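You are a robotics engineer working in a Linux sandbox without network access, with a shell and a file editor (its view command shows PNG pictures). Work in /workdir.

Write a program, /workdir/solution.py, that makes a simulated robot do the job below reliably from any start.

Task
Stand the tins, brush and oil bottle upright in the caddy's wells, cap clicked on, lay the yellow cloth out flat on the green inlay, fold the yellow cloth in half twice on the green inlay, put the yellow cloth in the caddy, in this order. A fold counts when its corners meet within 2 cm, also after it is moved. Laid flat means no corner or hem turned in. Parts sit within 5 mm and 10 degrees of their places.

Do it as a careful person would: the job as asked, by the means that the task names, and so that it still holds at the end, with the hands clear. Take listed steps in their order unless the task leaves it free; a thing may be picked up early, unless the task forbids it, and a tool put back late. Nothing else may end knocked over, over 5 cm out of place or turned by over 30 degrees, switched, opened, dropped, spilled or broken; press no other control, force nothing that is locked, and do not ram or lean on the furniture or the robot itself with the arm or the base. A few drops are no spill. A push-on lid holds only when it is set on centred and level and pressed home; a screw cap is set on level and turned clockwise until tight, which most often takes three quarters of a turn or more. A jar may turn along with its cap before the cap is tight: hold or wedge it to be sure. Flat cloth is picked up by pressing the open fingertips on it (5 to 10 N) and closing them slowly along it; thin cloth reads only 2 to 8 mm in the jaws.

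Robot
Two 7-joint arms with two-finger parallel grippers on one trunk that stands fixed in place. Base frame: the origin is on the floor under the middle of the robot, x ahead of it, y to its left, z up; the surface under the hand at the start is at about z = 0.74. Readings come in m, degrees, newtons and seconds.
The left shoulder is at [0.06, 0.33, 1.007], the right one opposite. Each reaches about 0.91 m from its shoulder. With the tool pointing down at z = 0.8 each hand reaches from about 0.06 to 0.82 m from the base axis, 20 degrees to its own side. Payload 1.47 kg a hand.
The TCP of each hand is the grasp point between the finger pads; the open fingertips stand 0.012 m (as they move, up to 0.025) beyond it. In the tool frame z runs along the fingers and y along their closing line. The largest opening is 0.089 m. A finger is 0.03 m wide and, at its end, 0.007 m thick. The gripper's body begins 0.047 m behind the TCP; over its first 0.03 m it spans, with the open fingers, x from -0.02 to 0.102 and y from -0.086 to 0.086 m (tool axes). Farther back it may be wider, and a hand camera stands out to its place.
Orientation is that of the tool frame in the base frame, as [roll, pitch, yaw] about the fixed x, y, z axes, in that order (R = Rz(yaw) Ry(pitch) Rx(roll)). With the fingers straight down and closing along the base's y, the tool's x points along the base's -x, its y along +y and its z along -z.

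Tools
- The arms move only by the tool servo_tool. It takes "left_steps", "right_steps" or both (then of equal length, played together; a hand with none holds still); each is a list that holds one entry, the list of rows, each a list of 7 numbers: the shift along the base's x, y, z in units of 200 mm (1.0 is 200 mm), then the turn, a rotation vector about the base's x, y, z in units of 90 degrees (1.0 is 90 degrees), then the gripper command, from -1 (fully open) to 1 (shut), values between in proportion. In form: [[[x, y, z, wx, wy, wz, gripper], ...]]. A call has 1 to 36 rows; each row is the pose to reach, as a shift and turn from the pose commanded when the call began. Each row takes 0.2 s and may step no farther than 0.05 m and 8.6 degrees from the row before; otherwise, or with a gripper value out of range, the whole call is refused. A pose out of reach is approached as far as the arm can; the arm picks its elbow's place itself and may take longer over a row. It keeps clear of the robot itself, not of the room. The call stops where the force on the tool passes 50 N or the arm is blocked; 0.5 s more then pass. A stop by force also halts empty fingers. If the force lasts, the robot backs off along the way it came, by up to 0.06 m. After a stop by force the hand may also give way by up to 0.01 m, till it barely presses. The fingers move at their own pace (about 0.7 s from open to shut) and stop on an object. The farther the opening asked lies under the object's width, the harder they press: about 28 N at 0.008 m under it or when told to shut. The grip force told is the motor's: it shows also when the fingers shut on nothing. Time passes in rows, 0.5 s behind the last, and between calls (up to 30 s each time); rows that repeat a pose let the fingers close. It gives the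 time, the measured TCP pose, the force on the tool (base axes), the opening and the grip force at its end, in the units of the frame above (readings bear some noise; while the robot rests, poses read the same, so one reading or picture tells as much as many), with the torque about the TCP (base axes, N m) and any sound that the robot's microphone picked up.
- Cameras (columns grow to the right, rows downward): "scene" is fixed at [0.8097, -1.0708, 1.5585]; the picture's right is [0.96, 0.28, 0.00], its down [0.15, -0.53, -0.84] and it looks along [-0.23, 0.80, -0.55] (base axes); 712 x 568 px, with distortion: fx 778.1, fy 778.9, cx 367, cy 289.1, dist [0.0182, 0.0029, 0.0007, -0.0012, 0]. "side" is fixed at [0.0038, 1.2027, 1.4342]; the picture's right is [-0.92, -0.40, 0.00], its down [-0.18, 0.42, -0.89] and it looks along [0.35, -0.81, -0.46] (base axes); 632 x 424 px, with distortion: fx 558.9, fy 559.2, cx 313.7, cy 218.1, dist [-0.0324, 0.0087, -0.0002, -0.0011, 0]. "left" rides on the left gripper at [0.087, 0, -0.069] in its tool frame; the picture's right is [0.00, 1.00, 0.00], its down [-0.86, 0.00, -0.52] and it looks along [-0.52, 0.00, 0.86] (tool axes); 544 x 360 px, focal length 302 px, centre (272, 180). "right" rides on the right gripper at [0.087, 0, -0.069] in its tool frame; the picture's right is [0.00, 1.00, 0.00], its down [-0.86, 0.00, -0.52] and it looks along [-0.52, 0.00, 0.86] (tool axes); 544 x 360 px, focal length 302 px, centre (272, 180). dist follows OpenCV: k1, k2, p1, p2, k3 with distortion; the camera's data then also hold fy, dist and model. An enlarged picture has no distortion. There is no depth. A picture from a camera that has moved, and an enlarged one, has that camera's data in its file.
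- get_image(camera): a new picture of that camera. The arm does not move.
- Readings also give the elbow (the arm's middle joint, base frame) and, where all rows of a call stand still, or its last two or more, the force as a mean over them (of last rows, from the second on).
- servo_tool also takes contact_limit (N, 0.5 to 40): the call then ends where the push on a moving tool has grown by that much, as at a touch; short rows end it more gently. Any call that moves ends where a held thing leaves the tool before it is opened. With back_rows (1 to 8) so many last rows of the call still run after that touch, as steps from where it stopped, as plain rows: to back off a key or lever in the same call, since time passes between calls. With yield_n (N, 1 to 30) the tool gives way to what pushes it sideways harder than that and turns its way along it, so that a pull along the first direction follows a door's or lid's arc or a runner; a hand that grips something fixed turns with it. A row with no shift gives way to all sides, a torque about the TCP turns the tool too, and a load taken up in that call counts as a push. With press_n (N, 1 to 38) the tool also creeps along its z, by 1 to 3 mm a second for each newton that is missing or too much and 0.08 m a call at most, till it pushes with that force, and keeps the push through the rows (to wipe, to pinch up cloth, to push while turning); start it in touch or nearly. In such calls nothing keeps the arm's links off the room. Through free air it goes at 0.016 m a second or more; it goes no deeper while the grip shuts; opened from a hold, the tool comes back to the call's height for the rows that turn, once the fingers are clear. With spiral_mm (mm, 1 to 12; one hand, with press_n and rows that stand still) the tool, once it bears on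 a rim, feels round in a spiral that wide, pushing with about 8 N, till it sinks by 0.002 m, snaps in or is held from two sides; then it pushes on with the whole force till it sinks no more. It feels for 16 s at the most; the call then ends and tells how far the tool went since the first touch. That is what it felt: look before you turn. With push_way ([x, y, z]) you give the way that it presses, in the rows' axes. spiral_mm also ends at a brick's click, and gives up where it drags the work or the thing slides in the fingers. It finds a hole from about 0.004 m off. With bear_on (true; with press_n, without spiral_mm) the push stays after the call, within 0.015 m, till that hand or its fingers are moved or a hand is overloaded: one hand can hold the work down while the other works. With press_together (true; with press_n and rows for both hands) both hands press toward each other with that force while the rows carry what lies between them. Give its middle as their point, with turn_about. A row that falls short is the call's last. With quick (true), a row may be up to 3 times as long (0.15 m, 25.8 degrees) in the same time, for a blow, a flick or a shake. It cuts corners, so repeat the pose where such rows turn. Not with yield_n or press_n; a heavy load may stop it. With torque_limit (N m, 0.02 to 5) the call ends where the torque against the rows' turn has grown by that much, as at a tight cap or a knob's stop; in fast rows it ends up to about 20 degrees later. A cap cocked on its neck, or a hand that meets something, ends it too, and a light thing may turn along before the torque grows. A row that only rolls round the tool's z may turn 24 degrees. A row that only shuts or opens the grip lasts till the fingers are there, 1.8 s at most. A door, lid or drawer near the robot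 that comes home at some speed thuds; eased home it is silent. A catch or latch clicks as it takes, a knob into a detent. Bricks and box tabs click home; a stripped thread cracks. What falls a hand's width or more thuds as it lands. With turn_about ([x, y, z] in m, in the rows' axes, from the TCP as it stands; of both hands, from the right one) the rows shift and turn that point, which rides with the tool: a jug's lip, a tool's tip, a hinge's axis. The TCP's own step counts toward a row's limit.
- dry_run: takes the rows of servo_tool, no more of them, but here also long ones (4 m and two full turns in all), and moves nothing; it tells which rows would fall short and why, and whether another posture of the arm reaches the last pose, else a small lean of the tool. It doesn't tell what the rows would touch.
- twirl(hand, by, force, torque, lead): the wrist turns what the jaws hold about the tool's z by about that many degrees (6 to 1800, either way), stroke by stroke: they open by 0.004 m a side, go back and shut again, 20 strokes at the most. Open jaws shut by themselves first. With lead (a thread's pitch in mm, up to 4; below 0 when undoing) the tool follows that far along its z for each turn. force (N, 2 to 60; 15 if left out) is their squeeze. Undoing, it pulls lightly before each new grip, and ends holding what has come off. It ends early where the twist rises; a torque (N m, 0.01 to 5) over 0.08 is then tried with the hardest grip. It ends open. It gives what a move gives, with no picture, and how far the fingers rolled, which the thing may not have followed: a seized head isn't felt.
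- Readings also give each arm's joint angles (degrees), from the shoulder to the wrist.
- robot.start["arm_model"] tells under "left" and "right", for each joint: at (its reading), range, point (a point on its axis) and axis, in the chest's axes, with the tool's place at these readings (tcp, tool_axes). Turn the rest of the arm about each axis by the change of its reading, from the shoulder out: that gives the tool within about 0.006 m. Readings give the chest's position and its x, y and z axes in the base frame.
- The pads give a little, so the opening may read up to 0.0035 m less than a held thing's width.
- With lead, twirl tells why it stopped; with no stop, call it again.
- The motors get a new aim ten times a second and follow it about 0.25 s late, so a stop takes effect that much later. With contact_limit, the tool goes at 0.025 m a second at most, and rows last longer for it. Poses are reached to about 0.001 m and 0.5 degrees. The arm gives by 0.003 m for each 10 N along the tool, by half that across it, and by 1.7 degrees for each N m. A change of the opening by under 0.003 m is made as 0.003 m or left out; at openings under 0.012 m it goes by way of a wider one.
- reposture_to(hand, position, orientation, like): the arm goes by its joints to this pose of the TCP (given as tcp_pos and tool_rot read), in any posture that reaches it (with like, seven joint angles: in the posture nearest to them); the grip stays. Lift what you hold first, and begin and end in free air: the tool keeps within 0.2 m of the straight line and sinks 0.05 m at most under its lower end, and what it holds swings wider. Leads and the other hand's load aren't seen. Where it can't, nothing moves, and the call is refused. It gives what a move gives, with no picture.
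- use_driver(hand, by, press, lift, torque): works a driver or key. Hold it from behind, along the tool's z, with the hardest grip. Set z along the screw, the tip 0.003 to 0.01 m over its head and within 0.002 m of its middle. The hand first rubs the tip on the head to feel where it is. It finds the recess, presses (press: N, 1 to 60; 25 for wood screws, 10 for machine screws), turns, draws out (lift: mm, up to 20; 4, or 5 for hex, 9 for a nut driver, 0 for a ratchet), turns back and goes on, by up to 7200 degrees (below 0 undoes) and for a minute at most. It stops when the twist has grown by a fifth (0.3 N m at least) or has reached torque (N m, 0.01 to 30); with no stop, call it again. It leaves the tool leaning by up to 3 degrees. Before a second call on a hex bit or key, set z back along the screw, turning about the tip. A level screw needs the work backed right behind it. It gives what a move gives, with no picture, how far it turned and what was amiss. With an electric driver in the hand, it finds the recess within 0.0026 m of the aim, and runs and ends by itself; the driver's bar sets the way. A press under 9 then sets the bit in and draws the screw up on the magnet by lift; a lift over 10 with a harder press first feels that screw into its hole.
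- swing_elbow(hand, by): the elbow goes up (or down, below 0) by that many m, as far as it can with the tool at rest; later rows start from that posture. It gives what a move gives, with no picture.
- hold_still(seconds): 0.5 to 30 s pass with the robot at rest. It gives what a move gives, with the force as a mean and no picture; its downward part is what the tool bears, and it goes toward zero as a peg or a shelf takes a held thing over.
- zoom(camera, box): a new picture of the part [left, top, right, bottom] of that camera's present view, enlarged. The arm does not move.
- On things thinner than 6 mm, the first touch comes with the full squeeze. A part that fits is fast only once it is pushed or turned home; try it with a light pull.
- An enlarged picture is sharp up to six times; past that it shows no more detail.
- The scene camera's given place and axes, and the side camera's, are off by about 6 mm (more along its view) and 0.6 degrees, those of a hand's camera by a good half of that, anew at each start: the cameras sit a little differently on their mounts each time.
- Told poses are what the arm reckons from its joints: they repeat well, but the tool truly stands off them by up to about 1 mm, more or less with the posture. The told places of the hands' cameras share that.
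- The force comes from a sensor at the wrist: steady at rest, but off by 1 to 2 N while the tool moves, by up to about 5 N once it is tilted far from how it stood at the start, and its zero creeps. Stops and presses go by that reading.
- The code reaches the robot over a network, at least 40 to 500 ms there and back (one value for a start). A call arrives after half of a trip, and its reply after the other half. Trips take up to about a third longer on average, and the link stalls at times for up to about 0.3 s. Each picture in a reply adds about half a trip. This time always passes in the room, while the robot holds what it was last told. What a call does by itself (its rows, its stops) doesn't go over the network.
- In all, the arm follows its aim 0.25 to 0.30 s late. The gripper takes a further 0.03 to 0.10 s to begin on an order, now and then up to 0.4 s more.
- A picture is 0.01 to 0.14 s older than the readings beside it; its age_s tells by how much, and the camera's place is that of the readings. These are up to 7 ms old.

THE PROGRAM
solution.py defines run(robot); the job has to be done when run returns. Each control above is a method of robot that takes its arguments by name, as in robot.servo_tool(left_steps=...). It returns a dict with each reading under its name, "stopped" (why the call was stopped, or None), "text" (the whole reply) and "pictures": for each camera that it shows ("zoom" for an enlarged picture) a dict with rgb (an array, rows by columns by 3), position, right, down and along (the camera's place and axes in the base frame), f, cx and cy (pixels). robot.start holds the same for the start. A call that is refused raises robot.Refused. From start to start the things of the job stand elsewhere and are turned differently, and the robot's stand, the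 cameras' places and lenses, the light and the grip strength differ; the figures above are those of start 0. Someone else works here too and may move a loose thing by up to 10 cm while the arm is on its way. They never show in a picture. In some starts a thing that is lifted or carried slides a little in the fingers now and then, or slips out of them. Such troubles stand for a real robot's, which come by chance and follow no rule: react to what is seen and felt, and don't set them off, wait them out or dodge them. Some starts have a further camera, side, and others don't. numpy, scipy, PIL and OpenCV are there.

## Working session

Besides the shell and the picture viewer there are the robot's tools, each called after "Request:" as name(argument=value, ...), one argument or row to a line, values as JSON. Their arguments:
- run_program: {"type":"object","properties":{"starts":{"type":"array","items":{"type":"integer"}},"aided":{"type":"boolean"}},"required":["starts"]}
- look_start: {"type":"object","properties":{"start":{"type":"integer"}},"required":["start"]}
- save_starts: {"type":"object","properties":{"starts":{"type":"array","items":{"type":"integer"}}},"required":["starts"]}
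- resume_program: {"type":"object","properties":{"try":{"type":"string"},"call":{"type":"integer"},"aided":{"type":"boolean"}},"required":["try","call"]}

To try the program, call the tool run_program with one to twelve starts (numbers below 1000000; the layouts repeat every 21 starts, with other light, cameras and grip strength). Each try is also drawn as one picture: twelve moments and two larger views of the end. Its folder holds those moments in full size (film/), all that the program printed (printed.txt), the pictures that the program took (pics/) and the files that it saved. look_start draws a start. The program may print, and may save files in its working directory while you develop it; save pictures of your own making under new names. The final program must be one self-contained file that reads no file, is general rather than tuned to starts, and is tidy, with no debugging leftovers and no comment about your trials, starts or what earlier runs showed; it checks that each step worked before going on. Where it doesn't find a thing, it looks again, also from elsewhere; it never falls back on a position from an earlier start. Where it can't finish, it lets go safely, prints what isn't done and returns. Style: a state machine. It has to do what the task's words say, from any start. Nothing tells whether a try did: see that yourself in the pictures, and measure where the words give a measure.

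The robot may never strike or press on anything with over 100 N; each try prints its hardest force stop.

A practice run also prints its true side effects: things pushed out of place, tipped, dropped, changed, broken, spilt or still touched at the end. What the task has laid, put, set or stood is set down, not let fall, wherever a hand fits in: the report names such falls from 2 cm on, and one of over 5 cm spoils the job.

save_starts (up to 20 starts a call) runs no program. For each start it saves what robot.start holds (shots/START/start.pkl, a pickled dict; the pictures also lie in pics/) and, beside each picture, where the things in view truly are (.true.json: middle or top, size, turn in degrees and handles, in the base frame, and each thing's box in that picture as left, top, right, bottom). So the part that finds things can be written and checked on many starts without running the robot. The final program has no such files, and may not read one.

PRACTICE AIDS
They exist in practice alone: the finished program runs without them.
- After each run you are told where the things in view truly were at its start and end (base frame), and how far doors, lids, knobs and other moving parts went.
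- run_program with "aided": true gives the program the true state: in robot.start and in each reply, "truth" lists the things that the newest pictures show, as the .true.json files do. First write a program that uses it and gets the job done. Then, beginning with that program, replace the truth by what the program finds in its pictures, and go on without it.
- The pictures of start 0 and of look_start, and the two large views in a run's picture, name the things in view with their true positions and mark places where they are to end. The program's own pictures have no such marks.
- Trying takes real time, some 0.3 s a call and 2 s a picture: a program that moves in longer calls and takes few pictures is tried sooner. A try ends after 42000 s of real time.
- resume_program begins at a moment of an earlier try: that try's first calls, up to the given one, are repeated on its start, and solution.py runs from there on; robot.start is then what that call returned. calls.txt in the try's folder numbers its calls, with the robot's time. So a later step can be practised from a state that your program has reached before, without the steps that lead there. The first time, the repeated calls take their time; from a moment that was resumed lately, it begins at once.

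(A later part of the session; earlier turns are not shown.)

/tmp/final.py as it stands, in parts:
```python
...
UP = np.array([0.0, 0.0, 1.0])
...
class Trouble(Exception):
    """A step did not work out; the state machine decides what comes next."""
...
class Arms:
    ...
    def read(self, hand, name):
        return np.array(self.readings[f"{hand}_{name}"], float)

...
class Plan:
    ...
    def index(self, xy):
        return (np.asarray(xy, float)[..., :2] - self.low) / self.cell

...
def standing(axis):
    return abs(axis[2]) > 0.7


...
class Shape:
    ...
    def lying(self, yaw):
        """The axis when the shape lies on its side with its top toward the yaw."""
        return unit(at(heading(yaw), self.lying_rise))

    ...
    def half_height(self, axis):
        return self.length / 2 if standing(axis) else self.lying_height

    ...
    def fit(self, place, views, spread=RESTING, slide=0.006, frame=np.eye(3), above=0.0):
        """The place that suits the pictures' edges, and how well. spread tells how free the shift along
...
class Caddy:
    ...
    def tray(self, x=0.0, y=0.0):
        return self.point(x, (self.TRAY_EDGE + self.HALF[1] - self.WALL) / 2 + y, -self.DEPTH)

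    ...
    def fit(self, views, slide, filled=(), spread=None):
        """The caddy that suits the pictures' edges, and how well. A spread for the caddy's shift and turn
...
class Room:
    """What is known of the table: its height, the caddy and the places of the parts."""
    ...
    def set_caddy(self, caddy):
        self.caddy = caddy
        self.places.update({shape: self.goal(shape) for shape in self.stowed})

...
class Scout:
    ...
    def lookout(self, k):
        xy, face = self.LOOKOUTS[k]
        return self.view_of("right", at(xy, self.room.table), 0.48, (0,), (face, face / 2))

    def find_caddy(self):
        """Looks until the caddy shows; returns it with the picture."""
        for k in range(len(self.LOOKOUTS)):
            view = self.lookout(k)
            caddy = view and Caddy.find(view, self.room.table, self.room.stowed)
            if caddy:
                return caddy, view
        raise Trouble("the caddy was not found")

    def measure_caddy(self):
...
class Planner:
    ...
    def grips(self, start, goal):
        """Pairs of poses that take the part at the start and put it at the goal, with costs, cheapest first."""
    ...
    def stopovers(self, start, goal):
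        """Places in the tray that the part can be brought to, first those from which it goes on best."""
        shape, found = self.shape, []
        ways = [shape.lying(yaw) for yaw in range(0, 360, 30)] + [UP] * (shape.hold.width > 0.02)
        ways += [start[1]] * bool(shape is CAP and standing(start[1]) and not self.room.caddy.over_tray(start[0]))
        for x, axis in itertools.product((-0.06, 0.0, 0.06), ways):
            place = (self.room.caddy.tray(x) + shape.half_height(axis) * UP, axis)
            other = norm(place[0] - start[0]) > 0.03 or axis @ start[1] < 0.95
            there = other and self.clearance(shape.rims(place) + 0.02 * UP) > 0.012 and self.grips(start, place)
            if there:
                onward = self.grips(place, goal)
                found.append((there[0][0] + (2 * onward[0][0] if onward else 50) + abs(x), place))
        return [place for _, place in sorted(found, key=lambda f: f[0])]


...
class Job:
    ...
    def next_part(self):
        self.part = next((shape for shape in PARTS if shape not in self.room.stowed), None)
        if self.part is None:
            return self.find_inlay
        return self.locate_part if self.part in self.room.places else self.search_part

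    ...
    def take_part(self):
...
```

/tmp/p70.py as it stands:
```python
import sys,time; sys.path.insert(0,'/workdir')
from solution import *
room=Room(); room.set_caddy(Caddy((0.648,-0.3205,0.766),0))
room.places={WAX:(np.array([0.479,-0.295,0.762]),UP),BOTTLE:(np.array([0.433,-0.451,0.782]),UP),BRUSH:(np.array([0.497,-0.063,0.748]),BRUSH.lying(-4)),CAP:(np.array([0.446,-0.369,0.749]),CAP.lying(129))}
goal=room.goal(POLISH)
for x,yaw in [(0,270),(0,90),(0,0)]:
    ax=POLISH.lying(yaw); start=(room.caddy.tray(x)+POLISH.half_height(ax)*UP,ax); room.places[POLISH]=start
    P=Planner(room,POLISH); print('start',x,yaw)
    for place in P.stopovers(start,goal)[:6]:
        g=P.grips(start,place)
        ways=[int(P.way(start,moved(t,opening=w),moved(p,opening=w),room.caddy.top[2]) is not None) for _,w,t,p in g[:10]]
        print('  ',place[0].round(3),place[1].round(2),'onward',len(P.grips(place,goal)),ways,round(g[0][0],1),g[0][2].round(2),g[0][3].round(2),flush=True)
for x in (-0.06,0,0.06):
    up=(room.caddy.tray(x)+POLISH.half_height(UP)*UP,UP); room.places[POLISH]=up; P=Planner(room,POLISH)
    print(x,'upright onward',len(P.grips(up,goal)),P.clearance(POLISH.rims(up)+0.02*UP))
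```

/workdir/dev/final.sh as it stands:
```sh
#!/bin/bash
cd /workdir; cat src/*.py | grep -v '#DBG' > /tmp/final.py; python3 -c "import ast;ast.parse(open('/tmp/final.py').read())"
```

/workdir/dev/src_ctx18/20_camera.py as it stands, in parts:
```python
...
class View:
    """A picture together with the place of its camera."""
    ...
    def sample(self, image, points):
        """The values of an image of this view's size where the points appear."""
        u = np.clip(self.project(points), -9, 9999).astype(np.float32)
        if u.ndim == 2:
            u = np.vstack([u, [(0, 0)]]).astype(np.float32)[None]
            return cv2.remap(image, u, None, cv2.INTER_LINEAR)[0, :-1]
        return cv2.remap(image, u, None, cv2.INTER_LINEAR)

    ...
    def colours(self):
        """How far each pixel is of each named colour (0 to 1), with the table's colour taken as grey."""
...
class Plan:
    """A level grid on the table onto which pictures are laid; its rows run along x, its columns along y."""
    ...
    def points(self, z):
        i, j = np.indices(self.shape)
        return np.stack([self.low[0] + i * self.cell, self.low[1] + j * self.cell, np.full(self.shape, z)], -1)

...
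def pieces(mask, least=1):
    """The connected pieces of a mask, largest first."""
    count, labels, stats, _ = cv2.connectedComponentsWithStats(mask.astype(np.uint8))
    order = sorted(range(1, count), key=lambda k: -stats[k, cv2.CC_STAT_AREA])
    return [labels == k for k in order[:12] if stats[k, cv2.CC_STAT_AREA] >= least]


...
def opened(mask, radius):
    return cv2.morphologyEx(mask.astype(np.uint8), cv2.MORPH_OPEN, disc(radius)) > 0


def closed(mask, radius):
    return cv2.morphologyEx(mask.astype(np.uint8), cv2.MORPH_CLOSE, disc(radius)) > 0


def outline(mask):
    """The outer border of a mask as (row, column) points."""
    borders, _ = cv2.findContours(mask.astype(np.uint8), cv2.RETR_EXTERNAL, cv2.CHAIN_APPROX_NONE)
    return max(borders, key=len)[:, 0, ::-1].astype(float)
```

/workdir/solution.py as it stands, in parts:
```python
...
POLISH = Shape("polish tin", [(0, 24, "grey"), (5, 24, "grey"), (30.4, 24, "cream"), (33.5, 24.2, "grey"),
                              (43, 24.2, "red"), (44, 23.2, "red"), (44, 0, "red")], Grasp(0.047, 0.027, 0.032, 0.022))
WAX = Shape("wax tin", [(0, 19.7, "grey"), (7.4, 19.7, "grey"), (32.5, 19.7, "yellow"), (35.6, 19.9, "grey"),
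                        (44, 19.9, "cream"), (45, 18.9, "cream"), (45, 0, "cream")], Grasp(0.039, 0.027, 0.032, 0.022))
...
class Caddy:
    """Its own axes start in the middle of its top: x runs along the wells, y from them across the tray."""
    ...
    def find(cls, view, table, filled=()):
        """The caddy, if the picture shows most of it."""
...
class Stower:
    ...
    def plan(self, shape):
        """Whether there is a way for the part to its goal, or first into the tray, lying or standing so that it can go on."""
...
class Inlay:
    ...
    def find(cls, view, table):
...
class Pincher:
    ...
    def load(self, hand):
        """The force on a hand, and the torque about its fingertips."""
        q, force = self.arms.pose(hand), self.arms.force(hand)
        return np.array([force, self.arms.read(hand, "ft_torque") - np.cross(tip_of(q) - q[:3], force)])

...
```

```bash
cd /workdir; sed -n 125,210p src/20_camera.py; cat > /tmp/p76.py <<'E'
import sys,json,glob; sys.path.insert(0,'/workdir')
from solution import *
from PIL import Image
tiles=[]
fs=sorted(glob.glob('/workdir/runs/109_start76/pics/*_right.json'))
for f in fs[1:2]+fs[-7:]:
    p=json.load(open(f)); p['rgb']=np.array(Image.open(f[:-4]+'png').convert('RGB'))
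    v=View(p); plan=Plan((0.15,-0.85),(1.15,0.45),0.003)
    teal=v.sample(v.colours['teal'],plan.points(0.766))>0.5
    out=[(np.sort(cv2.minAreaRect(outline(pc).astype(np.float32))[1])*0.003).round(3) for pc in pieces(opened(closed(teal,3),2),1000)[:2]]
    c=Caddy.find(v,0.74,[POLISH,WAX])
    print(f[-16:],v.grey.round(),out,c and (c.top.round(3),round(c.yaw,1)))
    tiles.append(np.vstack([p['rgb'][::2,::2],np.repeat((255*v.colours['teal'][::2,::2,None]).astype(np.uint8),3,2)]))
Image.fromarray(np.vstack([np.hstack(tiles[:4]),np.hstack(tiles[4:])])).save('/tmp/p76.png')
E
timeout 40 python3 /tmp/p76.py
```

```text
        index = np.moveaxis(np.atleast_2d(self.index(xy)), -1, 0)
        return ndimage.map_coordinates(np.asarray(image, np.float32), index, order=1)

    def lay(self, view, z):
        """The picture laid onto the height z, and where it is valid."""
        points = self.points(z)
        return view.sample(view.rgb, points), view.sees(points)


class Eyes:
    """Takes pictures, with each camera's mounting error taken out as far as it is known."""

    def __init__(self, arms):
        self.arms = arms
        self.correction = {}
        self.grey = {}

    def view(self, camera, picture):
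        tool = moved(self.arms.pose(camera), opening=self.arms.width(camera)) if camera in HANDS else None
        return View(picture, tool, self.correction.get(camera), self.grey.get(camera))

    def look(self, camera):
        return self.view(camera, self.arms.call("get_image", camera=camera)["pictures"][camera])

    def zoom(self, camera, whole, points):
        """An enlarged picture of the part of the view `whole` that holds the points."""
        height, width = whole.rgb.shape[:2]
        u = whole.project(points)
        size = np.clip(max(np.ptp(u[:, 0]) / width, np.ptp(u[:, 1]) / height), 1 / 6, 1)
        half = size * np.array([width, height]) / 2
        middle = np.clip((u.min(0) + u.max(0)) / 2, half, np.array([width, height]) - half)
        box = [int(round(v)) for v in (*(middle - half), *(middle + half))]
        return self.view(camera, self.arms.call("zoom", camera=camera, box=box)["pictures"]["zoom"])


def viewing(target, distance, face=0.0, slant=0.0, opening=WIDE):
    """The hand pose whose camera looks at the target; with no slant it looks straight down,
    with a positive one it stands off to the camera's side of the hand."""
    q = pose((0, 0, 0), face, 31.1 - slant, opening)
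    frame = axes(q)
    along = frame @ np.array([-0.517, 0.0, 0.856])
    q[:3] = np.asarray(target, float) - distance * along - frame @ CAMERA_MOUNT
    return q


def shares(rgb, blur=0.8):
    """Each colour's share of a pixel's brightness, and that brightness."""
    image = cv2.GaussianBlur(rgb.astype(np.float32), (0, 0), blur) if blur else rgb.astype(np.float32)
    total = image.sum(-1) + 6
    return image[..., 0] / total, image[..., 1] / total, image[..., 2] / total, total / 3


def ramp(x, low, high):
    return np.clip((x - low) / (high - low), 0, 1)


def usual_grey(rgb):
    """The middle colour of a picture's paler, nearly colourless pixels."""
    r, g, b, light = shares(rgb)
    tint = np.abs(r - g) + np.abs(b - g) + (light < np.percentile(light, 30))
    return np.maximum(np.median(rgb[tint <= np.percentile(tint, 25)], axis=0), 1.0)


def pieces(mask, least=1):
    """The connected pieces of a mask, largest first."""
    count, labels, stats, _ = cv2.connectedComponentsWithStats(mask.astype(np.uint8))
    order = sorted(range(1, count), key=lambda k: -stats[k, cv2.CC_STAT_AREA])
    return [labels == k for k in order[:12] if stats[k, cv2.CC_STAT_AREA] >= least]


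def disc(radius):
    return cv2.getStructuringElement(cv2.MORPH_ELLIPSE, (2 * radius + 1, 2 * radius + 1))


def opened(mask, radius):
    return cv2.morphologyEx(mask.astype(np.uint8), cv2.MORPH_OPEN, disc(radius)) > 0


def closed(mask, radius):
    return cv2.morphologyEx(mask.astype(np.uint8), cv2.MORPH_CLOSE, disc(radius)) > 0


def outline(mask):
    """The outer border of a mask as (row, column) points."""
    borders, _ = cv2.findContours(mask.astype(np.uint8), cv2.RETR_EXTERNAL, cv2.CHAIN_APPROX_NONE)
    return max(borders, key=len)[:, 0, ::-1].astype(float)
s/005_right.json [117. 119. 117.] [array([0.255, 0.291])] (array([ 0.647, -0.213,  0.766]), np.float64(-0.1))
s/407_right.json [124. 125. 123.] [array([0.256, 0.294])] (array([ 0.651, -0.215,  0.766]), np.float64(-1.9))
s/409_right.json [118. 119. 117.] [array([0.289, 0.311])] None
s/411_right.json [110. 111. 110.] [array([0.252, 0.318])] None
s/414_right.json [135. 136. 135.] [array([0.261, 0.275])] (array([ 0.664, -0.216,  0.766]), np.float64(-1.8))
s/416_right.json [122. 123. 122.] [array([0.257, 0.31 ])] None
s/419_right.json [110. 110. 108.] [array([0.256, 0.341])] None
s/421_right.json [ 91.  97. 100.] [array([0.253, 0.271])] (array([ 0.653, -0.217,  0.766]), np.float64(-1.6))
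```

```bash
cd /workdir; python3 - <<'E'
import glob,json,numpy as np
from PIL import Image
fs=sorted(glob.glob('runs/109_start70/pics/*.png'))
fs=[f for f in fs if 'scene' not in f and 'left' not in f and 'side' not in f][-14:-2]
t=[np.array(Image.open(f).convert('RGB').resize((400,265))) for f in fs]
for f in fs:
    p=json.load(open(f[:-3]+'json')); print(f[-14:],p['position'],np.round(p['along'],2))
Image.fromarray(np.vstack([np.hstack(t[k:k+4]) for k in (0,4,8)])).save('/tmp/p70.png')
E
```

```text
/285_right.png [0.6497, -0.2876, 1.0003] [-0. -0. -1.]
s/286_zoom.png [0.65, -0.2873, 1.0001] [-0. -0. -1.]
/289_right.png [0.7382, -0.2875, 0.8971] [-0.51  0.01 -0.86]
s/290_zoom.png [0.7383, -0.2875, 0.8974] [-0.51  0.01 -0.86]
/295_right.png [0.6751, -0.2879, 0.8888] [-0.51  0.01 -0.86]
s/296_zoom.png [0.6753, -0.288, 0.8887] [-0.51  0.01 -0.86]
/302_right.png [0.5899, -0.2876, 0.9997] [-0.  0. -1.]
s/303_zoom.png [0.5901, -0.2877, 0.9998] [-0.  0. -1.]
/306_right.png [0.6759, -0.289, 0.8981] [-0.51  0.01 -0.86]
s/307_zoom.png [0.6759, -0.289, 0.8981] [-0.51  0.01 -0.86]
/312_right.png [0.7346, -0.2876, 0.8902] [-0.51 -0.   -0.86]
s/313_zoom.png [0.7344, -0.2876, 0.8901] [-0.51 -0.   -0.86]
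```

View /tmp/p70.png

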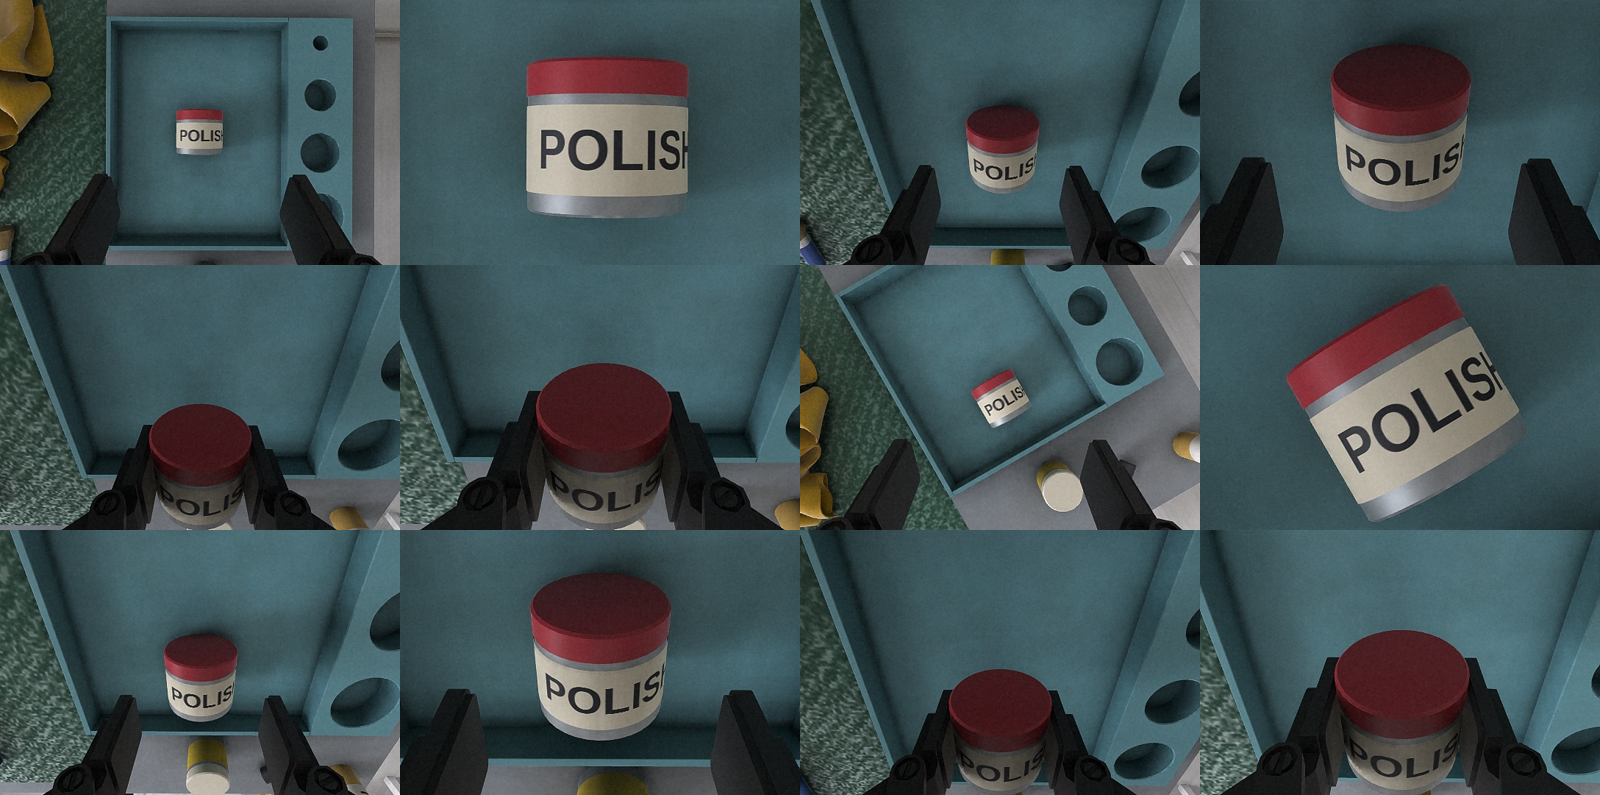

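```bash
cd /workdir; cp -r src dev/src_109
python3 - <<'E'
def sub(f,a,b):
    s=open(f).read(); assert s.count(a)==1,(f,a); open(f,'w').write(s.replace(a,b))
sub('src/60_grips.py','''first those from which it goes on best."""
        shape, found = self.shape, []
        ways = [shape.lying(yaw) for yaw in range(0, 360, 30)] + [UP] * (shape.hold.width > 0.02)
''','''first those from which it goes on best,
        then those from which a broad one can at least be stood up in the tray."""
        shape, found = self.shape, []
        broad, upright = shape.hold.width > 0.02, (self.room.caddy.tray() + shape.half_height(UP) * UP, UP)
        ways = [shape.lying(yaw) for yaw in range(0, 360, 30)] + [UP] * broad
''')
sub('src/60_grips.py','''                found.append((there[0][0] + (2 * onward[0][0] if onward else 50) + abs(x), place))
''','''                rising = broad and not onward and not standing(axis) and self.grips(place, upright)
                rest = 2 * onward[0][0] if onward else 25 + 2 * rising[0][0] if rising else 50
                found.append((there[0][0] + rest + abs(x), place))
''')
sub('src/55_scout.py','''        """Looks until the caddy shows; returns it with the picture."""
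        for k in range(len(self.LOOKOUTS)):
            view = self.lookout(k)
            caddy = view and Caddy.find(view, self.room.table, self.room.stowed)
            if caddy:
                return caddy, view
        raise Trouble("the caddy was not found")
''','''        """Looks until the caddy shows by its colour, or else by its edges near where it was last measured;
        returns it with the picture."""
        room, views = self.room, []
        for view in filter(None, map(self.lookout, range(len(self.LOOKOUTS)))):
            caddy = Caddy.find(view, room.table, room.stowed)
            if caddy:
                return caddy, view
            views.append(view)
        for view in views if room.caddy else ():
            caddy, share, _ = room.caddy.fit([view], 0.012, room.stowed)
            if share > 0.45:
                return caddy, view
        raise Trouble("the caddy was not found")
''')
E
dev/final.sh; cp /tmp/final.py solution.py
cat > /tmp/p76.py <<'E'
import sys,json,glob; sys.path.insert(0,'/workdir')
from solution import *
from PIL import Image
views=[]
for f in sorted(glob.glob('/workdir/runs/109_start76/pics/*_right.json'))[-6:]:
    p=json.load(open(f)); p['rgb']=np.array(Image.open(f[:-4]+'png').convert('RGB')); views.append(View(p))
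room=Room(); room.stowed=[POLISH,WAX]; room.set_caddy(Caddy((0.648,-0.2205,0.766),0))
sc=Scout(None,None,room); sc.lookout=lambda k: views[k]
Caddy.find=classmethod(lambda *a: None)
c,v=sc.find_caddy(); print('fallback',c.top.round(4),round(c.yaw,2),views.index(v),[round(room.caddy.fit([v],0.012,room.stowed)[1],2) for v in views])
room.set_caddy(Caddy((0.6,-0.16,0.766),0)); print('wrong guess shares',[round(room.caddy.fit([v],0.012,room.stowed)[1],2) for v in views])
E
sed -i 's/for x,yaw in .*/for x,yaw in [(0,0),(-0.06,0),(0,330)]:/; s/goal)\[:6\]/goal)[:2]/' /tmp/p70.py
(timeout 40 python3 /tmp/p76.py &  timeout 40 python3 /tmp/p70.py | cut -c1-110; wait); grep -n dry_run runs/109_start70/calls.txt | cut -d: -f2 | head -9 | tr '\n' ';'; for f in runs/109_start70/pics/*_right.json; do python3 -c "
import json,sys;p=json.load(open('$f'));a=p['along']
if a[2]<-0.99 and p['position'][2]<1.05: print('$f'[-14:],p['position'])"; done | head -8
```

```text
fallback [ 0.6487 -0.2151  0.766 ] -0.89 0 [np.float64(0.49), np.float64(0.61), np.float64(0.48), np.float64(0.49), np.float64(0.62), np.float64(0.49)]
wrong guess shares [np.float64(0.3), np.float64(0.21), np.float64(0.18), np.float64(0.25), np.float64(0.2), np.float64(0.23)]
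start 0 0
   [ 0.648 -0.288  0.769] [-0.   -1.    0.01] onward 0 [1, 1, 1] 0.5 [ 0.65 -0.29  0.78  0.    0.34 -0.    0.0
   [ 0.648 -0.288  0.769] [-0.5   0.87  0.01] onward 0 [1, 1, 1, 1] 0.6 [ 0.65 -0.29  0.78  0.    0.34 -0.    
start -0.06 0
   [ 0.648 -0.288  0.769] [-0.   -1.    0.01] onward 0 [1, 1, 1] 0.5 [ 0.59 -0.29  0.78 -0.    0.34 -0.    0.0
   [ 0.648 -0.288  0.769] [-0.5   0.87  0.01] onward 0 [1, 1, 1, 1] 0.6 [ 0.59 -0.29  0.78 -0.    0.34 -0.    
start 0 330
   [ 0.648 -0.288  0.769] [-0.   -1.    0.01] onward 0 [1, 1, 1, 1] 0.4 [  0.65  -0.29   0.78 -30.     0.3   -
   [ 0.588 -0.288  0.769] [-0.   -1.    0.01] onward 0 [1, 1, 1, 1] 0.4 [  0.65  -0.29   0.78 -30.     0.3   -
-0.06 upright onward 128 0.02
0 upright onward 128 0.02
0.06 upright onward 128 0.02
21 39.4 s dry_run;38 65.7 s dry_run;57 96.5 s dry_run;73 120.1 s dry_run;89 139.8 s dry_run;106 163.7 s dry_run;122 183.9 s dry_run;138 203.3 s dry_run;154 223.7 s dry_run;012_right.json [0.6463, -0.392, 1.0365]
025_right.json [0.4409, -0.2302, 0.992]
128_right.json [0.5996, -0.2854, 0.999]
146_right.json [0.6502, -0.2887, 0.9999]
163_right.json [0.5897, -0.2867, 0.9997]
181_right.json [0.6498, -0.2874, 0.9998]
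199_right.json [0.5896, -0.2868, 1.0005]
216_right.json [0.6491, -0.288, 1.0002]
Exception ignored on flushing sys.stdout:
BrokenPipeError: [Errno 32] Broken pipe
Exception ignored on flushing sys.stdout:
BrokenPipeError: [Errno 32] Broken pipe
Exception ignored on flushing sys.stdout:
BrokenPipeError: [Errno 32] Broken pipe
Exception ignored on flushing sys.stdout:
BrokenPipeError: [Errno 32] Broken pipe
Exception ignored on flushing sys.stdout:
BrokenPipeError: [Errno 32] Broken pipe
Exception ignored on flushing sys.stdout:
BrokenPipeError: [Errno 32] Broken pipe
```

```bash
cd /workdir; cp /tmp/final.py dev/final_110.py; sed -n 102,106p runs/109_start70/calls.txt; cat dev/final_110.py > solution.py; cat >> solution.py <<'E'


_next, _take = Job.next_part, Job.take_part
Job.next_part = lambda self: self.finish if POLISH in self.room.stowed else _next(self)
Job.take_part = lambda self: self.finish if time.monotonic() - self.began > 230 else _take(self)
Job.next_part.__name__, Job.take_part.__name__ = "next_part", "take_part"
E
python3 -c "import solution"
```

```text
102 158.4 s get_image
103 161.8 s servo_tool
104 161.8 s get_image
105 162.0 s zoom
106 163.7 s dry_run
```

Request:
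resume_program(
  try="109_start70",
  call=104,
  aided=false,
)

```text
start 70: the program ran to its end; ended at 277 s after 71 calls; force stops 0; side effects: none; picture: runs/110_start70/film.png
truly, at the start (base frame, m): polish tin middle [0.439, -0.23, 0.762], turned -92.0 degrees; wax tin middle [0.479, -0.295, 0.762], turned -85.0 degrees; oil bottle middle [0.433, -0.451, 0.782], turned 28.0 degrees; dusting brush middle [0.497, -0.063, 0.748], turned -4.0 degrees; black bottle cap middle [0.446, -0.369, 0.749], turned 129.0 degrees; yellow cloth middle [0.687, -0.032, 0.758], its own corners [[0.623, 0.007, 0.741], [0.565, -0.059, 0.748], [0.799, -0.102, 0.741], [0.744, 0.098, 0.741]], 28% lying open; green inlay top [0.688, 0.177, 0.74], turned -90.0 degrees; caddy top [0.648, -0.288, 0.745], turned -90.0 degrees; blue t-shirt middle [0.595, 0.332, 0.762], its own corners (two of the hem, then the upper outer ends) [[0.544, 0.309, 0.743], [0.599, 0.338, 0.742], [0.627, 0.27, 0.741], [0.551, 0.447, 0.741]], the middle of its top edge [0.64, 0.367, 0.742], 22% lying open
truly, at the end (base frame, m): polish tin middle [0.56, -0.416, 0.767], turned -146.0 degrees; wax tin middle [0.479, -0.295, 0.762], turned -85.0 degrees; oil bottle middle [0.433, -0.451, 0.782], turned 28.0 degrees; dusting brush middle [0.497, -0.063, 0.748], turned -4.0 degrees; black bottle cap middle [0.446, -0.369, 0.749], turned 129.0 degrees; yellow cloth middle [0.687, -0.032, 0.758], its own corners [[0.623, 0.007, 0.741], [0.565, -0.059, 0.748], [0.799, -0.102, 0.741], [0.744, 0.098, 0.741]], 28% lying open; green inlay top [0.688, 0.177, 0.74], turned -90.0 degrees; caddy top [0.648, -0.288, 0.745], turned -90.0 degrees; blue t-shirt middle [0.595, 0.332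, 0.762], its own corners (two of the hem, then the upper outer ends) [[0.544, 0.309, 0.743], [0.599, 0.338, 0.742], [0.627, 0.27, 0.741], [0.551, 0.447, 0.741]], the middle of its top edge [0.64, 0.367, 0.742], 22% lying open; caddy middle [0.648, -0.32, 0.753], turned -90.0 degrees
Not done: the wax tin is not in its place; the brush is not in its place; the oil bottle is not in its place; the bottle cap is not in its place; the cloth is not folded and in the caddy.
```

```bash
cd /workdir; cp dev/final_110.py solution.py; python3 -c "import solution as s; print(s.Job.PATIENCE)"; tail -4 solution.py
```

```text
38000


def run(robot):
    Job(robot).run()
```

```bash
cd /workdir; cat > /tmp/seq.py <<'E'
import sys,glob,json,numpy as np
from PIL import Image,ImageDraw
d,out=sys.argv[1],sys.argv[2]; last=int(sys.argv[3]) if len(sys.argv)>3 else 40
fs=sorted(glob.glob(d+'/pics/*.png'),key=lambda f:int(f.split('/')[-1].split('_')[0]))
sel=[];cloth=False
for a,b in zip(fs,fs[1:]+[None]):
    if a.endswith('_left.png') and int(a.split('/')[-1].split('_')[0])>0: cloth=True
    if not cloth: continue
    p=json.load(open(a[:-3]+'json'))
    if a.endswith('_zoom.png') or (a.endswith('_right.png')): sel.append(a)
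sel=sel[-last:]; W=8
t=[]
for f in sel:
    im=Image.open(f).convert('RGB').resize((230,152)); ImageDraw.Draw(im).text((2,2),f.split('/')[-1][:-4],fill=(255,255,255)); t.append(np.array(im))
while len(t)%W: t.append(np.zeros_like(t[0]))
Image.fromarray(np.vstack([np.hstack(t[k:k+W]) for k in range(0,len(t),W)])).save(out)
E
python3 /tmp/seq.py runs/109_start71 /tmp/s71.png; python3 /tmp/seq.py runs/109_start73 /tmp/s73.png 48;  python3 /tmp/seq.py runs/109_start74 /tmp/s74.png 48; ls dev | tr '\n' ' '; cat dev/mk.sh; nproc
```

```text
a.png b.png base0.py cal.py cal2.py cal3.py cloth1.py corr10.pkl corr14.pkl corr17.pkl corr2.pkl corr6.pkl crn.py cz.py debug.py e1.py e10.py e2.py e3.py e4.py e5.py e6.py e7.py e8.py e9.py env.py f2.py final.sh final_110.py final_38000.py fitcaddy.py flow.py full.py jobs.txt kv.py l1.py l2.py l3.py l4.py l5.py l6.py l7.py l8.py lab0.py lab1.py lab18.py lab2.py ld.py lf.py lg.py lh.py li.py lq.py ls.py m1.py m10.py m11.py m12.py m13.py m14.py m15.py m16.py m17.py m2.py m20.py m21.py m22.py m23.py m24.py m25.py m26.py m27.py m28.py m29.py m3.py m30.py m31.py m32.py m4.py m5.py m6.py m7.py m8.py m9.py ma.py mb.py mc.py md.py mk.sh mont.py old_folder.py old_folder2.py pl1.py res.sh rigid.py rounds.py sheet.py sheets.py shots.py src_109 src_ctx14 src_ctx15 src_ctx16 src_ctx17 src_ctx18 src_ctx4 st.py t1.py t10.py t11.py t12.py t13.py t14.py t15.py t2.py t3.py t4.py t5.py t6.py t7.py t8.out t8.py t9.py tops.py truth.py variant.txt #!/bin/bash
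cd /workdir; cat src/*.py dev/debug.py "$@" > solution.py; python3 -c "import ast;ast.parse(open('solution.py').read())"
2
```

View /tmp/s71.png

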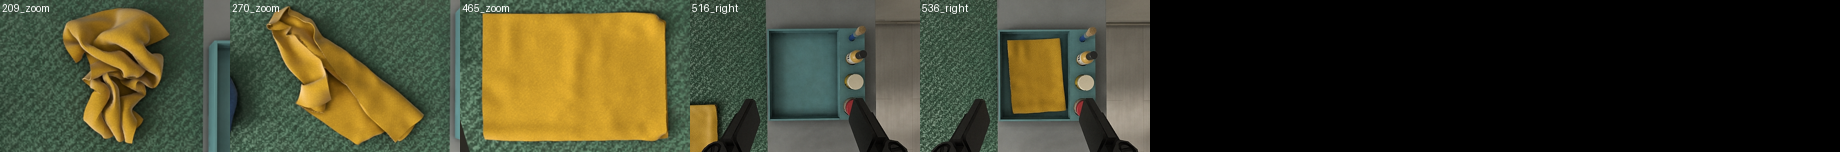

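View /tmp/s73.png

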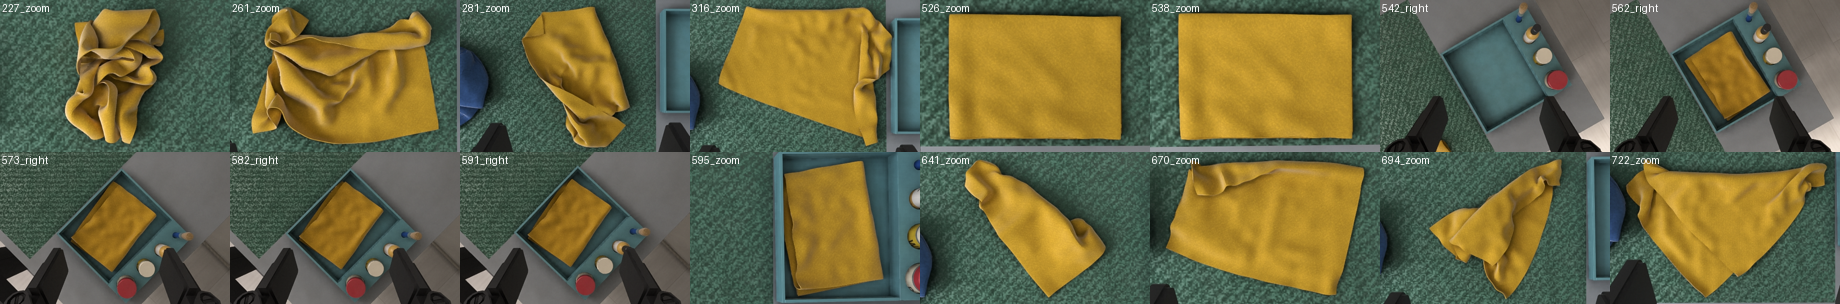

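View /tmp/s74.png

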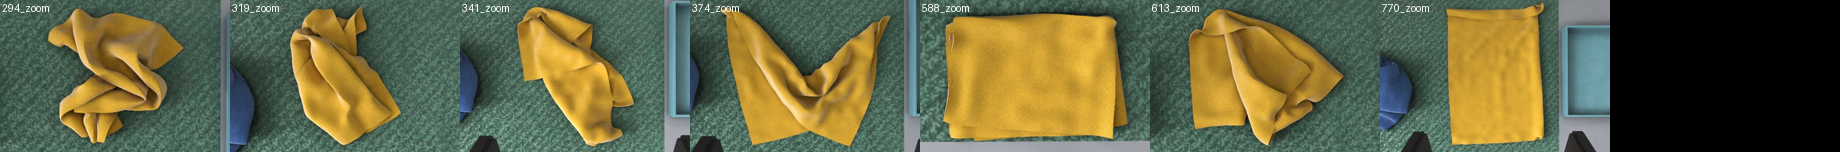

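```bash
cd /workdir; cat dev/debug.py; cat src/10_motion.py | sed -n 40,350p
```

```text
# ---- development only
import time as _time, pickle as _pickle
_LOG=open('log.txt','w')
def log(*a):
    print(*a,file=_LOG); _LOG.flush()
_call0=Arms.call
_N=[0]; _T0=_time.time(); TRUTH={}
def _call(self,name,**k):
    t=_time.time()
    try: r=_call0(self,name,**k)
    except Trouble as e:
        log('REFUSED',e); raise
    _N[0]+=1
    s=f'#{_N[0]} {name} t={r.get("time_s")} real{_time.time()-t:.0f}'
    if name=='servo_tool':
        s+=' '+str({a:b for a,b in k.items() if 'steps' not in a} or '')
        for h in HANDS:
            if h+'_steps' in k:
                s+=f' n{len(k[h+"_steps"][0])} {h[0].upper()}{np.round(self.pose(h)[:3],4).tolist()}{np.round(self.pose(h)[3:6]).astype(int).tolist()} F{r[h+"_wrist_force"]} w{r[h+"_width"]} g{r[h+"_finger_force"]}'
        extra=[l for l in r['text'].split('\n') if not l.startswith(('time_s','left_','right_','chest','left joints','right joints'))]
        if extra: s+=' | '+' '.join(extra)[:200]
    elif name=='dry_run': s+=' '+r['text'][:400]
    else: s+=' '+str(k)
    if r.get('truth'):
        for x in r['truth']:
            TRUTH[x['name']+('T' if 'top' in x else '')]=x
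    log(s)
    return r
Arms.call=_call
for _x in []: pass
def truth0(robot):
    for x in robot.start.get('truth',[]): TRUTH[x['name']+('T' if 'top' in x else '')]=x
def logcloth(tag=''):
    if 'yellow cloth' not in TRUTH: return None
    t=TRUTH['yellow cloth']; c=np.array(t['own_corners'])
    log('   CLOTH',tag,t['own_corners'],t['lies_open'],t['top_z'],'sides',np.round(np.linalg.norm(c-np.roll(c,-1,0),axis=1),3))
    return c

NAMES={POLISH:'polish tin',WAX:'wax tin',BOTTLE:'oil bottle',CAP:'black bottle cap',BRUSH:'dusting brush'}
def logtruth(shape,place):
    t=TRUTH.get(NAMES[shape])
    if t: log('      vs truth',np.round((place[0]-t['centre'])*1000,1),'truth',t['centre'],t['yaw'],t['tilt'])
_K=[0]
def keep(tag,*things):
    _pickle.dump((things,TRUTH.get('yellow cloth')),open(f'k{_K[0]:02d}_{tag}.pkl','wb')); log('   kept',_K[0],tag); _K[0]+=1
def bare(v):
    return {k:x for k,x in v.__dict__.items() if k not in ('tones','colours','clear')}
def logsheet(F,S,views,tag='look'):
    keep(tag,[bare(v) for v in views],(F.inlay.near,F.inlay.right-0.33*(tag=='tray')))
    if S is None: return
    o=np.array([F.inlay.near,F.inlay.right]); t=TRUTH.get('yellow cloth'); s=''
    if t:
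        c=np.array(t['own_corners']); d=np.linalg.norm(c[:,None]-c[None],axis=2)
        s=f" | open {t['lies_open']} c {((c-[*o,0.741])*1000).round().astype(int).tolist()} pairs {[round(1000*d[i,j]) for i,j in ((0,3),(1,2),(0,1),(2,3),(0,2),(1,3))]}"
    log(f"   SHEET k{_K[0]-1} area {S.area/LONG/SHORT:.3f} L {[round(1000*S.length(a)) for a in (0.1,0.9)]} W {[round(1000*S.width(a)) for a in (0.1,0.9)]} short {[round(v*1000) for v in S.shortfalls()] if S.nearly_open else ''} over {(F.inlay.overhang(S.border)*1000).round().astype(int).tolist()}"+s)
def logcloth2(F,tag):
    if 'yellow cloth' not in TRUTH: return
    F.arms.call('get_image',camera='scene'); o=np.array([F.inlay.near,F.inlay.right,0.741])
    log('   ',tag,((np.array(TRUTH['yellow cloth']['own_corners'])-o)*1000).round().astype(int).tolist(),'tips',[((tip_of(F.arms.pose(h))-o)*1000).round().astype(int).tolist() for h in HANDS])
    return v / (np.linalg.norm(v) + 1e-12)


def heading(degrees):
    return np.array([np.cos(np.radians(degrees)), np.sin(np.radians(degrees))])


def azimuth(v):
    return float(np.degrees(np.arctan2(v[1], v[0])))


def wrap(degrees, period=360.0):
    return (degrees + period / 2) % period - period / 2


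def across(v):
    return np.array([-v[1], v[0]])


def at(xy, z):
    return np.array([xy[0], xy[1], z], float)


def pose(p, face=0.0, lean=(0.0, 0.0), opening=WIDE):
    """A hand pose. A single number as lean tips the fingers toward the camera's side."""
    if np.isscalar(lean):
        lean = lean * heading(face)
    return np.array([p[0], p[1], p[2], face, lean[0], lean[1], opening], float)


def moved(q, by=(0.0, 0.0, 0.0), z=None, opening=None):
    q = np.array(q, float)
    q[:3] += by
    if z is not None:
        q[2] = z
    if opening is not None:
        q[6] = opening
    return q


def lean_matrix(lean):
    return Rotation.from_rotvec([lean[1], -lean[0], 0.0], degrees=True).as_matrix()


def axes(q):
    """The tool's axes (columns) in the base frame."""
    c, s = heading(q[3])
    return lean_matrix(q[4:6]) @ np.array([[c, s, 0.0], [s, -c, 0.0], [0.0, 0.0, -1.0]])


def face_and_lean(frame, near):
    z = frame[:, 2]
    lean = unit(z[:2]) * np.degrees(np.arccos(np.clip(-z[2], -1, 1)))
    face = azimuth(lean_matrix(lean).T @ frame[:, 0])
    return near + wrap(face - near), lean


def outward(hand, p):
    return azimuth(np.asarray(p)[:2] - SHOULDER[hand][:2])


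def wrist(hand, q):
    z = axes(q)[:, 2]
    flange = q[:3] - 0.247 * z
    d = at(heading(outward(hand, flange)), -0.15)
    return flange - 0.076 * unit(d - (d @ z) * z)


def in_reach(hand, q):
    return (norm(wrist(hand, q) - SHOULDER[hand]) < REACH
            and abs(q[3] - outward(hand, q)) < 160)


def drawn_in(hand, q):
    """The pose, brought toward the shoulder as far as is needed to reach it."""
    excess = norm(wrist(hand, q) - SHOULDER[hand]) - REACH + 0.01
    return moved(q, at(-max(excess, 0) * heading(outward(hand, q)), 0))


def tip_length(opening):
    """How far the fingertips stand beyond the TCP."""
    return 0.025 - 0.0131 * ((opening - 0.017) / 0.072) ** 2


def tip_of(q):
    return q[:3] + tip_length(q[6]) * axes(q)[:, 2]


def by_tip(hand, tip, face, lean=(0.0, 0.0)):
    """The pose that has the shut fingertips at a point, leaned on away from the shoulder until it is in reach."""
    q = pose(tip, face, lean, 0.0)
    while True:
        q[:3] = tip - tip_length(0.0) * axes(q)[:, 2]
        if norm(wrist(hand, q) - SHOULDER[hand]) < REACH - 0.004 or norm(q[4:6]) > 80:
            return q
        q[4:6] += heading(outward(hand, tip))


@functools.lru_cache(maxsize=256)
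def hand_model(opening):
    """Spheres (x, y, z, radius in the tool's axes) that trace the fingers and cover the rest of the hand."""
    half, tip = opening / 2, tip_length(opening)
    parts = []
    for s in (-1, 1):
        for back, thick in ((0, 0.007), (0.011, 0.01), (0.023, 0.013), (0.036, 0.016)):
            parts += [(x, s * (half + y), tip - back, 0) for x in (-PAD, -PAD / 2, 0, PAD / 2, PAD) for y in (0, thick)]
        parts += [(0, s * (half + 0.016), tip - 0.05, 0.016), (0, s * (half + 0.026), -0.062, 0.019),
                  (0, s * 0.022, -0.077, 0.03), (0, s * 0.015, -0.115, 0.04)]
    parts += [(0, 0, -z, 0.048) for z in (0.16, 0.2, 0.24, 0.28)]
    parts += [(*CAMERA_MOUNT, 0.02), (0.06, 0, -0.1, 0.014), (-0.053, 0, -0.112, 0.03)]
    return np.array(parts)


def hand_spheres(q):
    model = hand_model(round(q[6], 3))
    return q[:3] + model[:, :3] @ axes(q).T, model[:, 3]


def lowest(q):
    centres, radii = hand_spheres(q)
    return (centres[:, 2] - radii).min()


def strain(hand, q):
    """How awkward a pose is for the arm; infinite if it is out of reach."""
    if not in_reach(hand, q):
        return np.inf
    span = norm(wrist(hand, q) - SHOULDER[hand])
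    back = -q[4:6] @ heading(outward(hand, q))
    return (max(0, span - 0.57) * 15 + max(0, 0.33 - span) * 15 + max(0, back) / 25
            + max(0, abs(q[3] - outward(hand, q)) - 120) / 40)


def pose_of(hand, p, frame, opening):
    face, lean = face_and_lean(frame, outward(hand, p))
    return pose(p, face, lean, opening)


def wrist_spheres(hand, q):
    """The wrist, with the motor that stands out to one side of it or the other."""
    w = wrist(hand, q)
    side = unit(np.cross(axes(q)[:, 2], at(heading(outward(hand, w)), -0.15)))
    return w + np.outer((-0.11, 0.0, 0.11), side), np.array([0.045, 0.055, 0.045])


def arm_spheres(hand, q):
    """The hand and the forearm, with the elbow taken to be up."""
    centres, radii = hand_spheres(q)
    w = wrist(hand, q)
    span = min(norm(w - SHOULDER[hand]), 0.645)
    along = unit(w - SHOULDER[hand])
    a = (span ** 2 + 0.298 ** 2 - 0.351 ** 2) / (2 * span)
    elbow = SHOULDER[hand] + a * along + np.sqrt(max(0.298 ** 2 - a ** 2, 0)) * unit(UP - along[2] * along)
    forearm = np.linspace(w, elbow, 8)
    return np.vstack([centres, forearm]), np.concatenate([radii, np.full(8, 0.055)])


def gap_between(a, b):
    distance = np.linalg.norm(a[0][:, None] - b[0][None], axis=2)
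    return float((distance - a[1][:, None] - b[1][None]).min())


def arms_gap(left, right):
    return gap_between(arm_spheres("left", left), arm_spheres("right", right))


def by_hand(stations):
    """A list of {hand: pose} as {hand: [poses]}."""
    return {h: [poses[h] for poses in stations] for h in stations[0]}


class Arms:
    """Moves the hands along straight pieces between poses and keeps the last readings."""

    def __init__(self, robot):
        self.robot = robot
        self.readings = robot.start
        self.snaps = 0
        self.opening = {h: 0.0 if robot.start[h + "_finger_force"] > 4 else robot.start[h + "_width"]
                        for h in HANDS}

    def call(self, name, **arguments):
        try:
            reply = getattr(self.robot, name)(**arguments)
        except self.robot.Refused as refusal:
            raise Trouble(f"{name} was refused: {refusal}") from None
        if "left_tcp_pos" in reply:
            self.readings = reply
            self.snaps += any("heard" in line and "snap" in line for line in reply["text"].splitlines())
        return reply

    def read(self, hand, name):
        return np.array(self.readings[f"{hand}_{name}"], float)

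    def width(self, hand):
        return float(self.read(hand, "width"))

    def force(self, hand):
        return self.read(hand, "wrist_force")

    def frame(self, hand):
        return Rotation.from_euler("xyz", self.read(hand, "tool_rot"), degrees=True).as_matrix()

    def pose(self, hand):
        p = self.read(hand, "tcp_pos")
        roll = self.read(hand, "joint angles")[6]
        near = azimuth(p - self.read(hand, "elbow")) + SIDE[hand] * roll
        face, lean = face_and_lean(self.frame(hand), near)
        return pose(p, face, lean, self.opening[hand])

    def rows(self, ways, step, turn):
        """Cuts the ways of one or both hands into rows that they play together. Arms near each other
        take short rows, as the robot checks each against where the other one was."""
        last = {h: self.pose(h) for h in ways}
        rows = {h: [] for h in ways}
        for goals in zip(*ways.values()):
            count, stride = 1, step
            if len(ways) == 2:
                passed = {h: np.linspace(last[h], q, 3) for h, q in zip(ways, goals)}
                stride = min(step, max(0.028, min(map(arms_gap, passed["left"], passed["right"]))))
            for h, q in zip(ways, goals):
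                d = q - last[h]
                count = max(count, int(np.ceil(norm(d[:3]) / stride)),
                            int(np.ceil((abs(d[3]) + norm(d[4:6])) / turn)))
            for h, q in zip(ways, goals):
                rows[h] += [last[h] + (q - last[h]) * k / count for k in range(1, count + 1)]
                last[h] = q
        return rows

    def steps(self, hand, rows):
        """The rows in the servo's units; each turn is told the way round that follows on from the last."""
        p, frame = self.read(hand, "tcp_pos"), self.frame(hand)
        steps, last = [], np.zeros(3)
        for q in rows:
            turn = Rotation.from_matrix(axes(q) @ frame.T).as_rotvec(degrees=True)
            last = min(turn, turn - 360 * unit(turn), key=lambda t: norm(t - last))
            steps.append([float(v) for v in (*(q[:3] - p) / 0.2, *last / 90, np.clip(1 - 2 * q[6] / WIDE, -1, 1))])
        return [steps]

    def move(self, ways, step=0.045, turn=7.0, **options):
        """Plays ways ({hand: [poses]}); returns why it was stopped, or None."""
        rows = self.rows(ways, step, turn)
        total, done = len(next(iter(rows.values()))), 0
        while done < total:
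            count = min(36, total - done)
            for h in rows:
                start = self.pose(h)
                swing = [abs(q[3] - start[3]) + norm(q[4:6] - start[4:6]) for q in rows[h][done:done + count]]
                count = min([count] + [max(k, 1) for k, s in enumerate(swing) if s > 125])
            part = {h: rows[h][done:done + count] for h in rows}
            reply = self.call("servo_tool", **{h + "_steps": self.steps(h, part[h]) for h in part}, **options)
            for h in part:
                self.opening[h] = part[h][-1][6]
            done += count
            if reply["stopped"]:
                return reply["stopped"]
            if done < total and any(norm(self.read(h, "tcp_pos") - part[h][-1][:3]) > 0.004 for h in part):
                if any(norm(self.read(h, "tcp_pos") - part[h][-1][:3]) > 0.03 for h in part):
                    return "fell short"
                rows, done = self.rows({h: rows[h][done:] for h in rows}, step * 1.02, turn * 1.02), 0
                total = len(next(iter(rows.values())))
        return None

    def go(self, ways, slack=0.012, **options):
        """A move through free air that has to arrive."""
        stopped = self.move(ways, **options)
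        for h, way in ways.items():
            q = self.pose(h)
            if norm(q[:3] - way[-1][:3]) > slack or norm(q[3:6] - way[-1][3:6]) > 8:
                raise Trouble(f"the {h} hand did not arrive ({stopped or 'out of reach'})")

    def can_follow(self, ways):
        """Whether the robot's own check finds all of the ways in reach."""
        for coarse in (1, 1.5, 2, 3):
            rows = self.rows(ways, 0.1 * coarse, 25 * coarse)
            if all(len(part) <= 36 for part in rows.values()):
                break
        steps = {h + "_steps": self.steps(h, part[:36]) for h, part in rows.items()}
        return "every row is in reach" in self.call("dry_run", **steps)["text"]

    def shift(self, hand, by=(0.0, 0.0, 0.0), opening=None, **options):
        return self.move({hand: [moved(self.pose(hand), by, opening=opening)]}, **options)

    def reposture(self, hand, by=(0.0, 0.0, 0.0)):
        """Goes to a plain posture with the elbow up and the wrist the right way round, and shifts the hand on the way."""
        joints = self.read(hand, "joint angles")
        bend, roll = (-joints[5], wrap(joints[6] + 180)) if abs(joints[4]) > 100 and joints[5] < 0 else joints[5:]
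        log('   UNWIND', hand, joints)  #DBG
        with contextlib.suppress(Trouble):
            self.call("reposture_to", hand=hand, position=(self.read(hand, "tcp_pos") + by).tolist(),
                      orientation=self.read(hand, "tool_rot").tolist(), like=[0.0, -15.0, 0.0, 115.0, 0.0, float(bend), float(roll)])
        log('   UNWOUND', hand, self.read(hand, "joint angles"))  #DBG

    def is_wound_up(self, hand):
        """Whether the shoulder is twisted, the wrist is the wrong way round or the elbow has swung toward the other arm."""
        joints = self.read(hand, "joint angles")
        inward = SIDE[hand] * (arm_spheres(hand, self.pose(hand))[0][-1] - self.read(hand, "elbow"))[1]
        log('   posture', hand, joints, self.read(hand, "elbow"), round(inward, 3))  #DBG
        return np.abs(joints[[0, 2]]).max() > 115 or (abs(joints[4]) > 100 and joints[5] < 0) or inward > 0.05

    def part(self):
        """Takes the hands apart where they stand in each other's way."""
        if arms_gap(*map(self.pose, HANDS)) < 0.07:
            for hand in (*HANDS, *HANDS):
                self.shift(hand, (0, 0.035 * SIDE[hand], 0.005), step=0.02, contact_limit=10)

    def unlock(self, hand):
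        """Bends an elbow that has been stretched past straight, which no straight move can do."""
        if self.read(hand, "joint angles")[3] < 25:
            self.shift(hand, 0.06 * UP, step=0.01)
            self.reposture(hand, at(-0.07 * heading(outward(hand, self.pose(hand))), 0.05))
```

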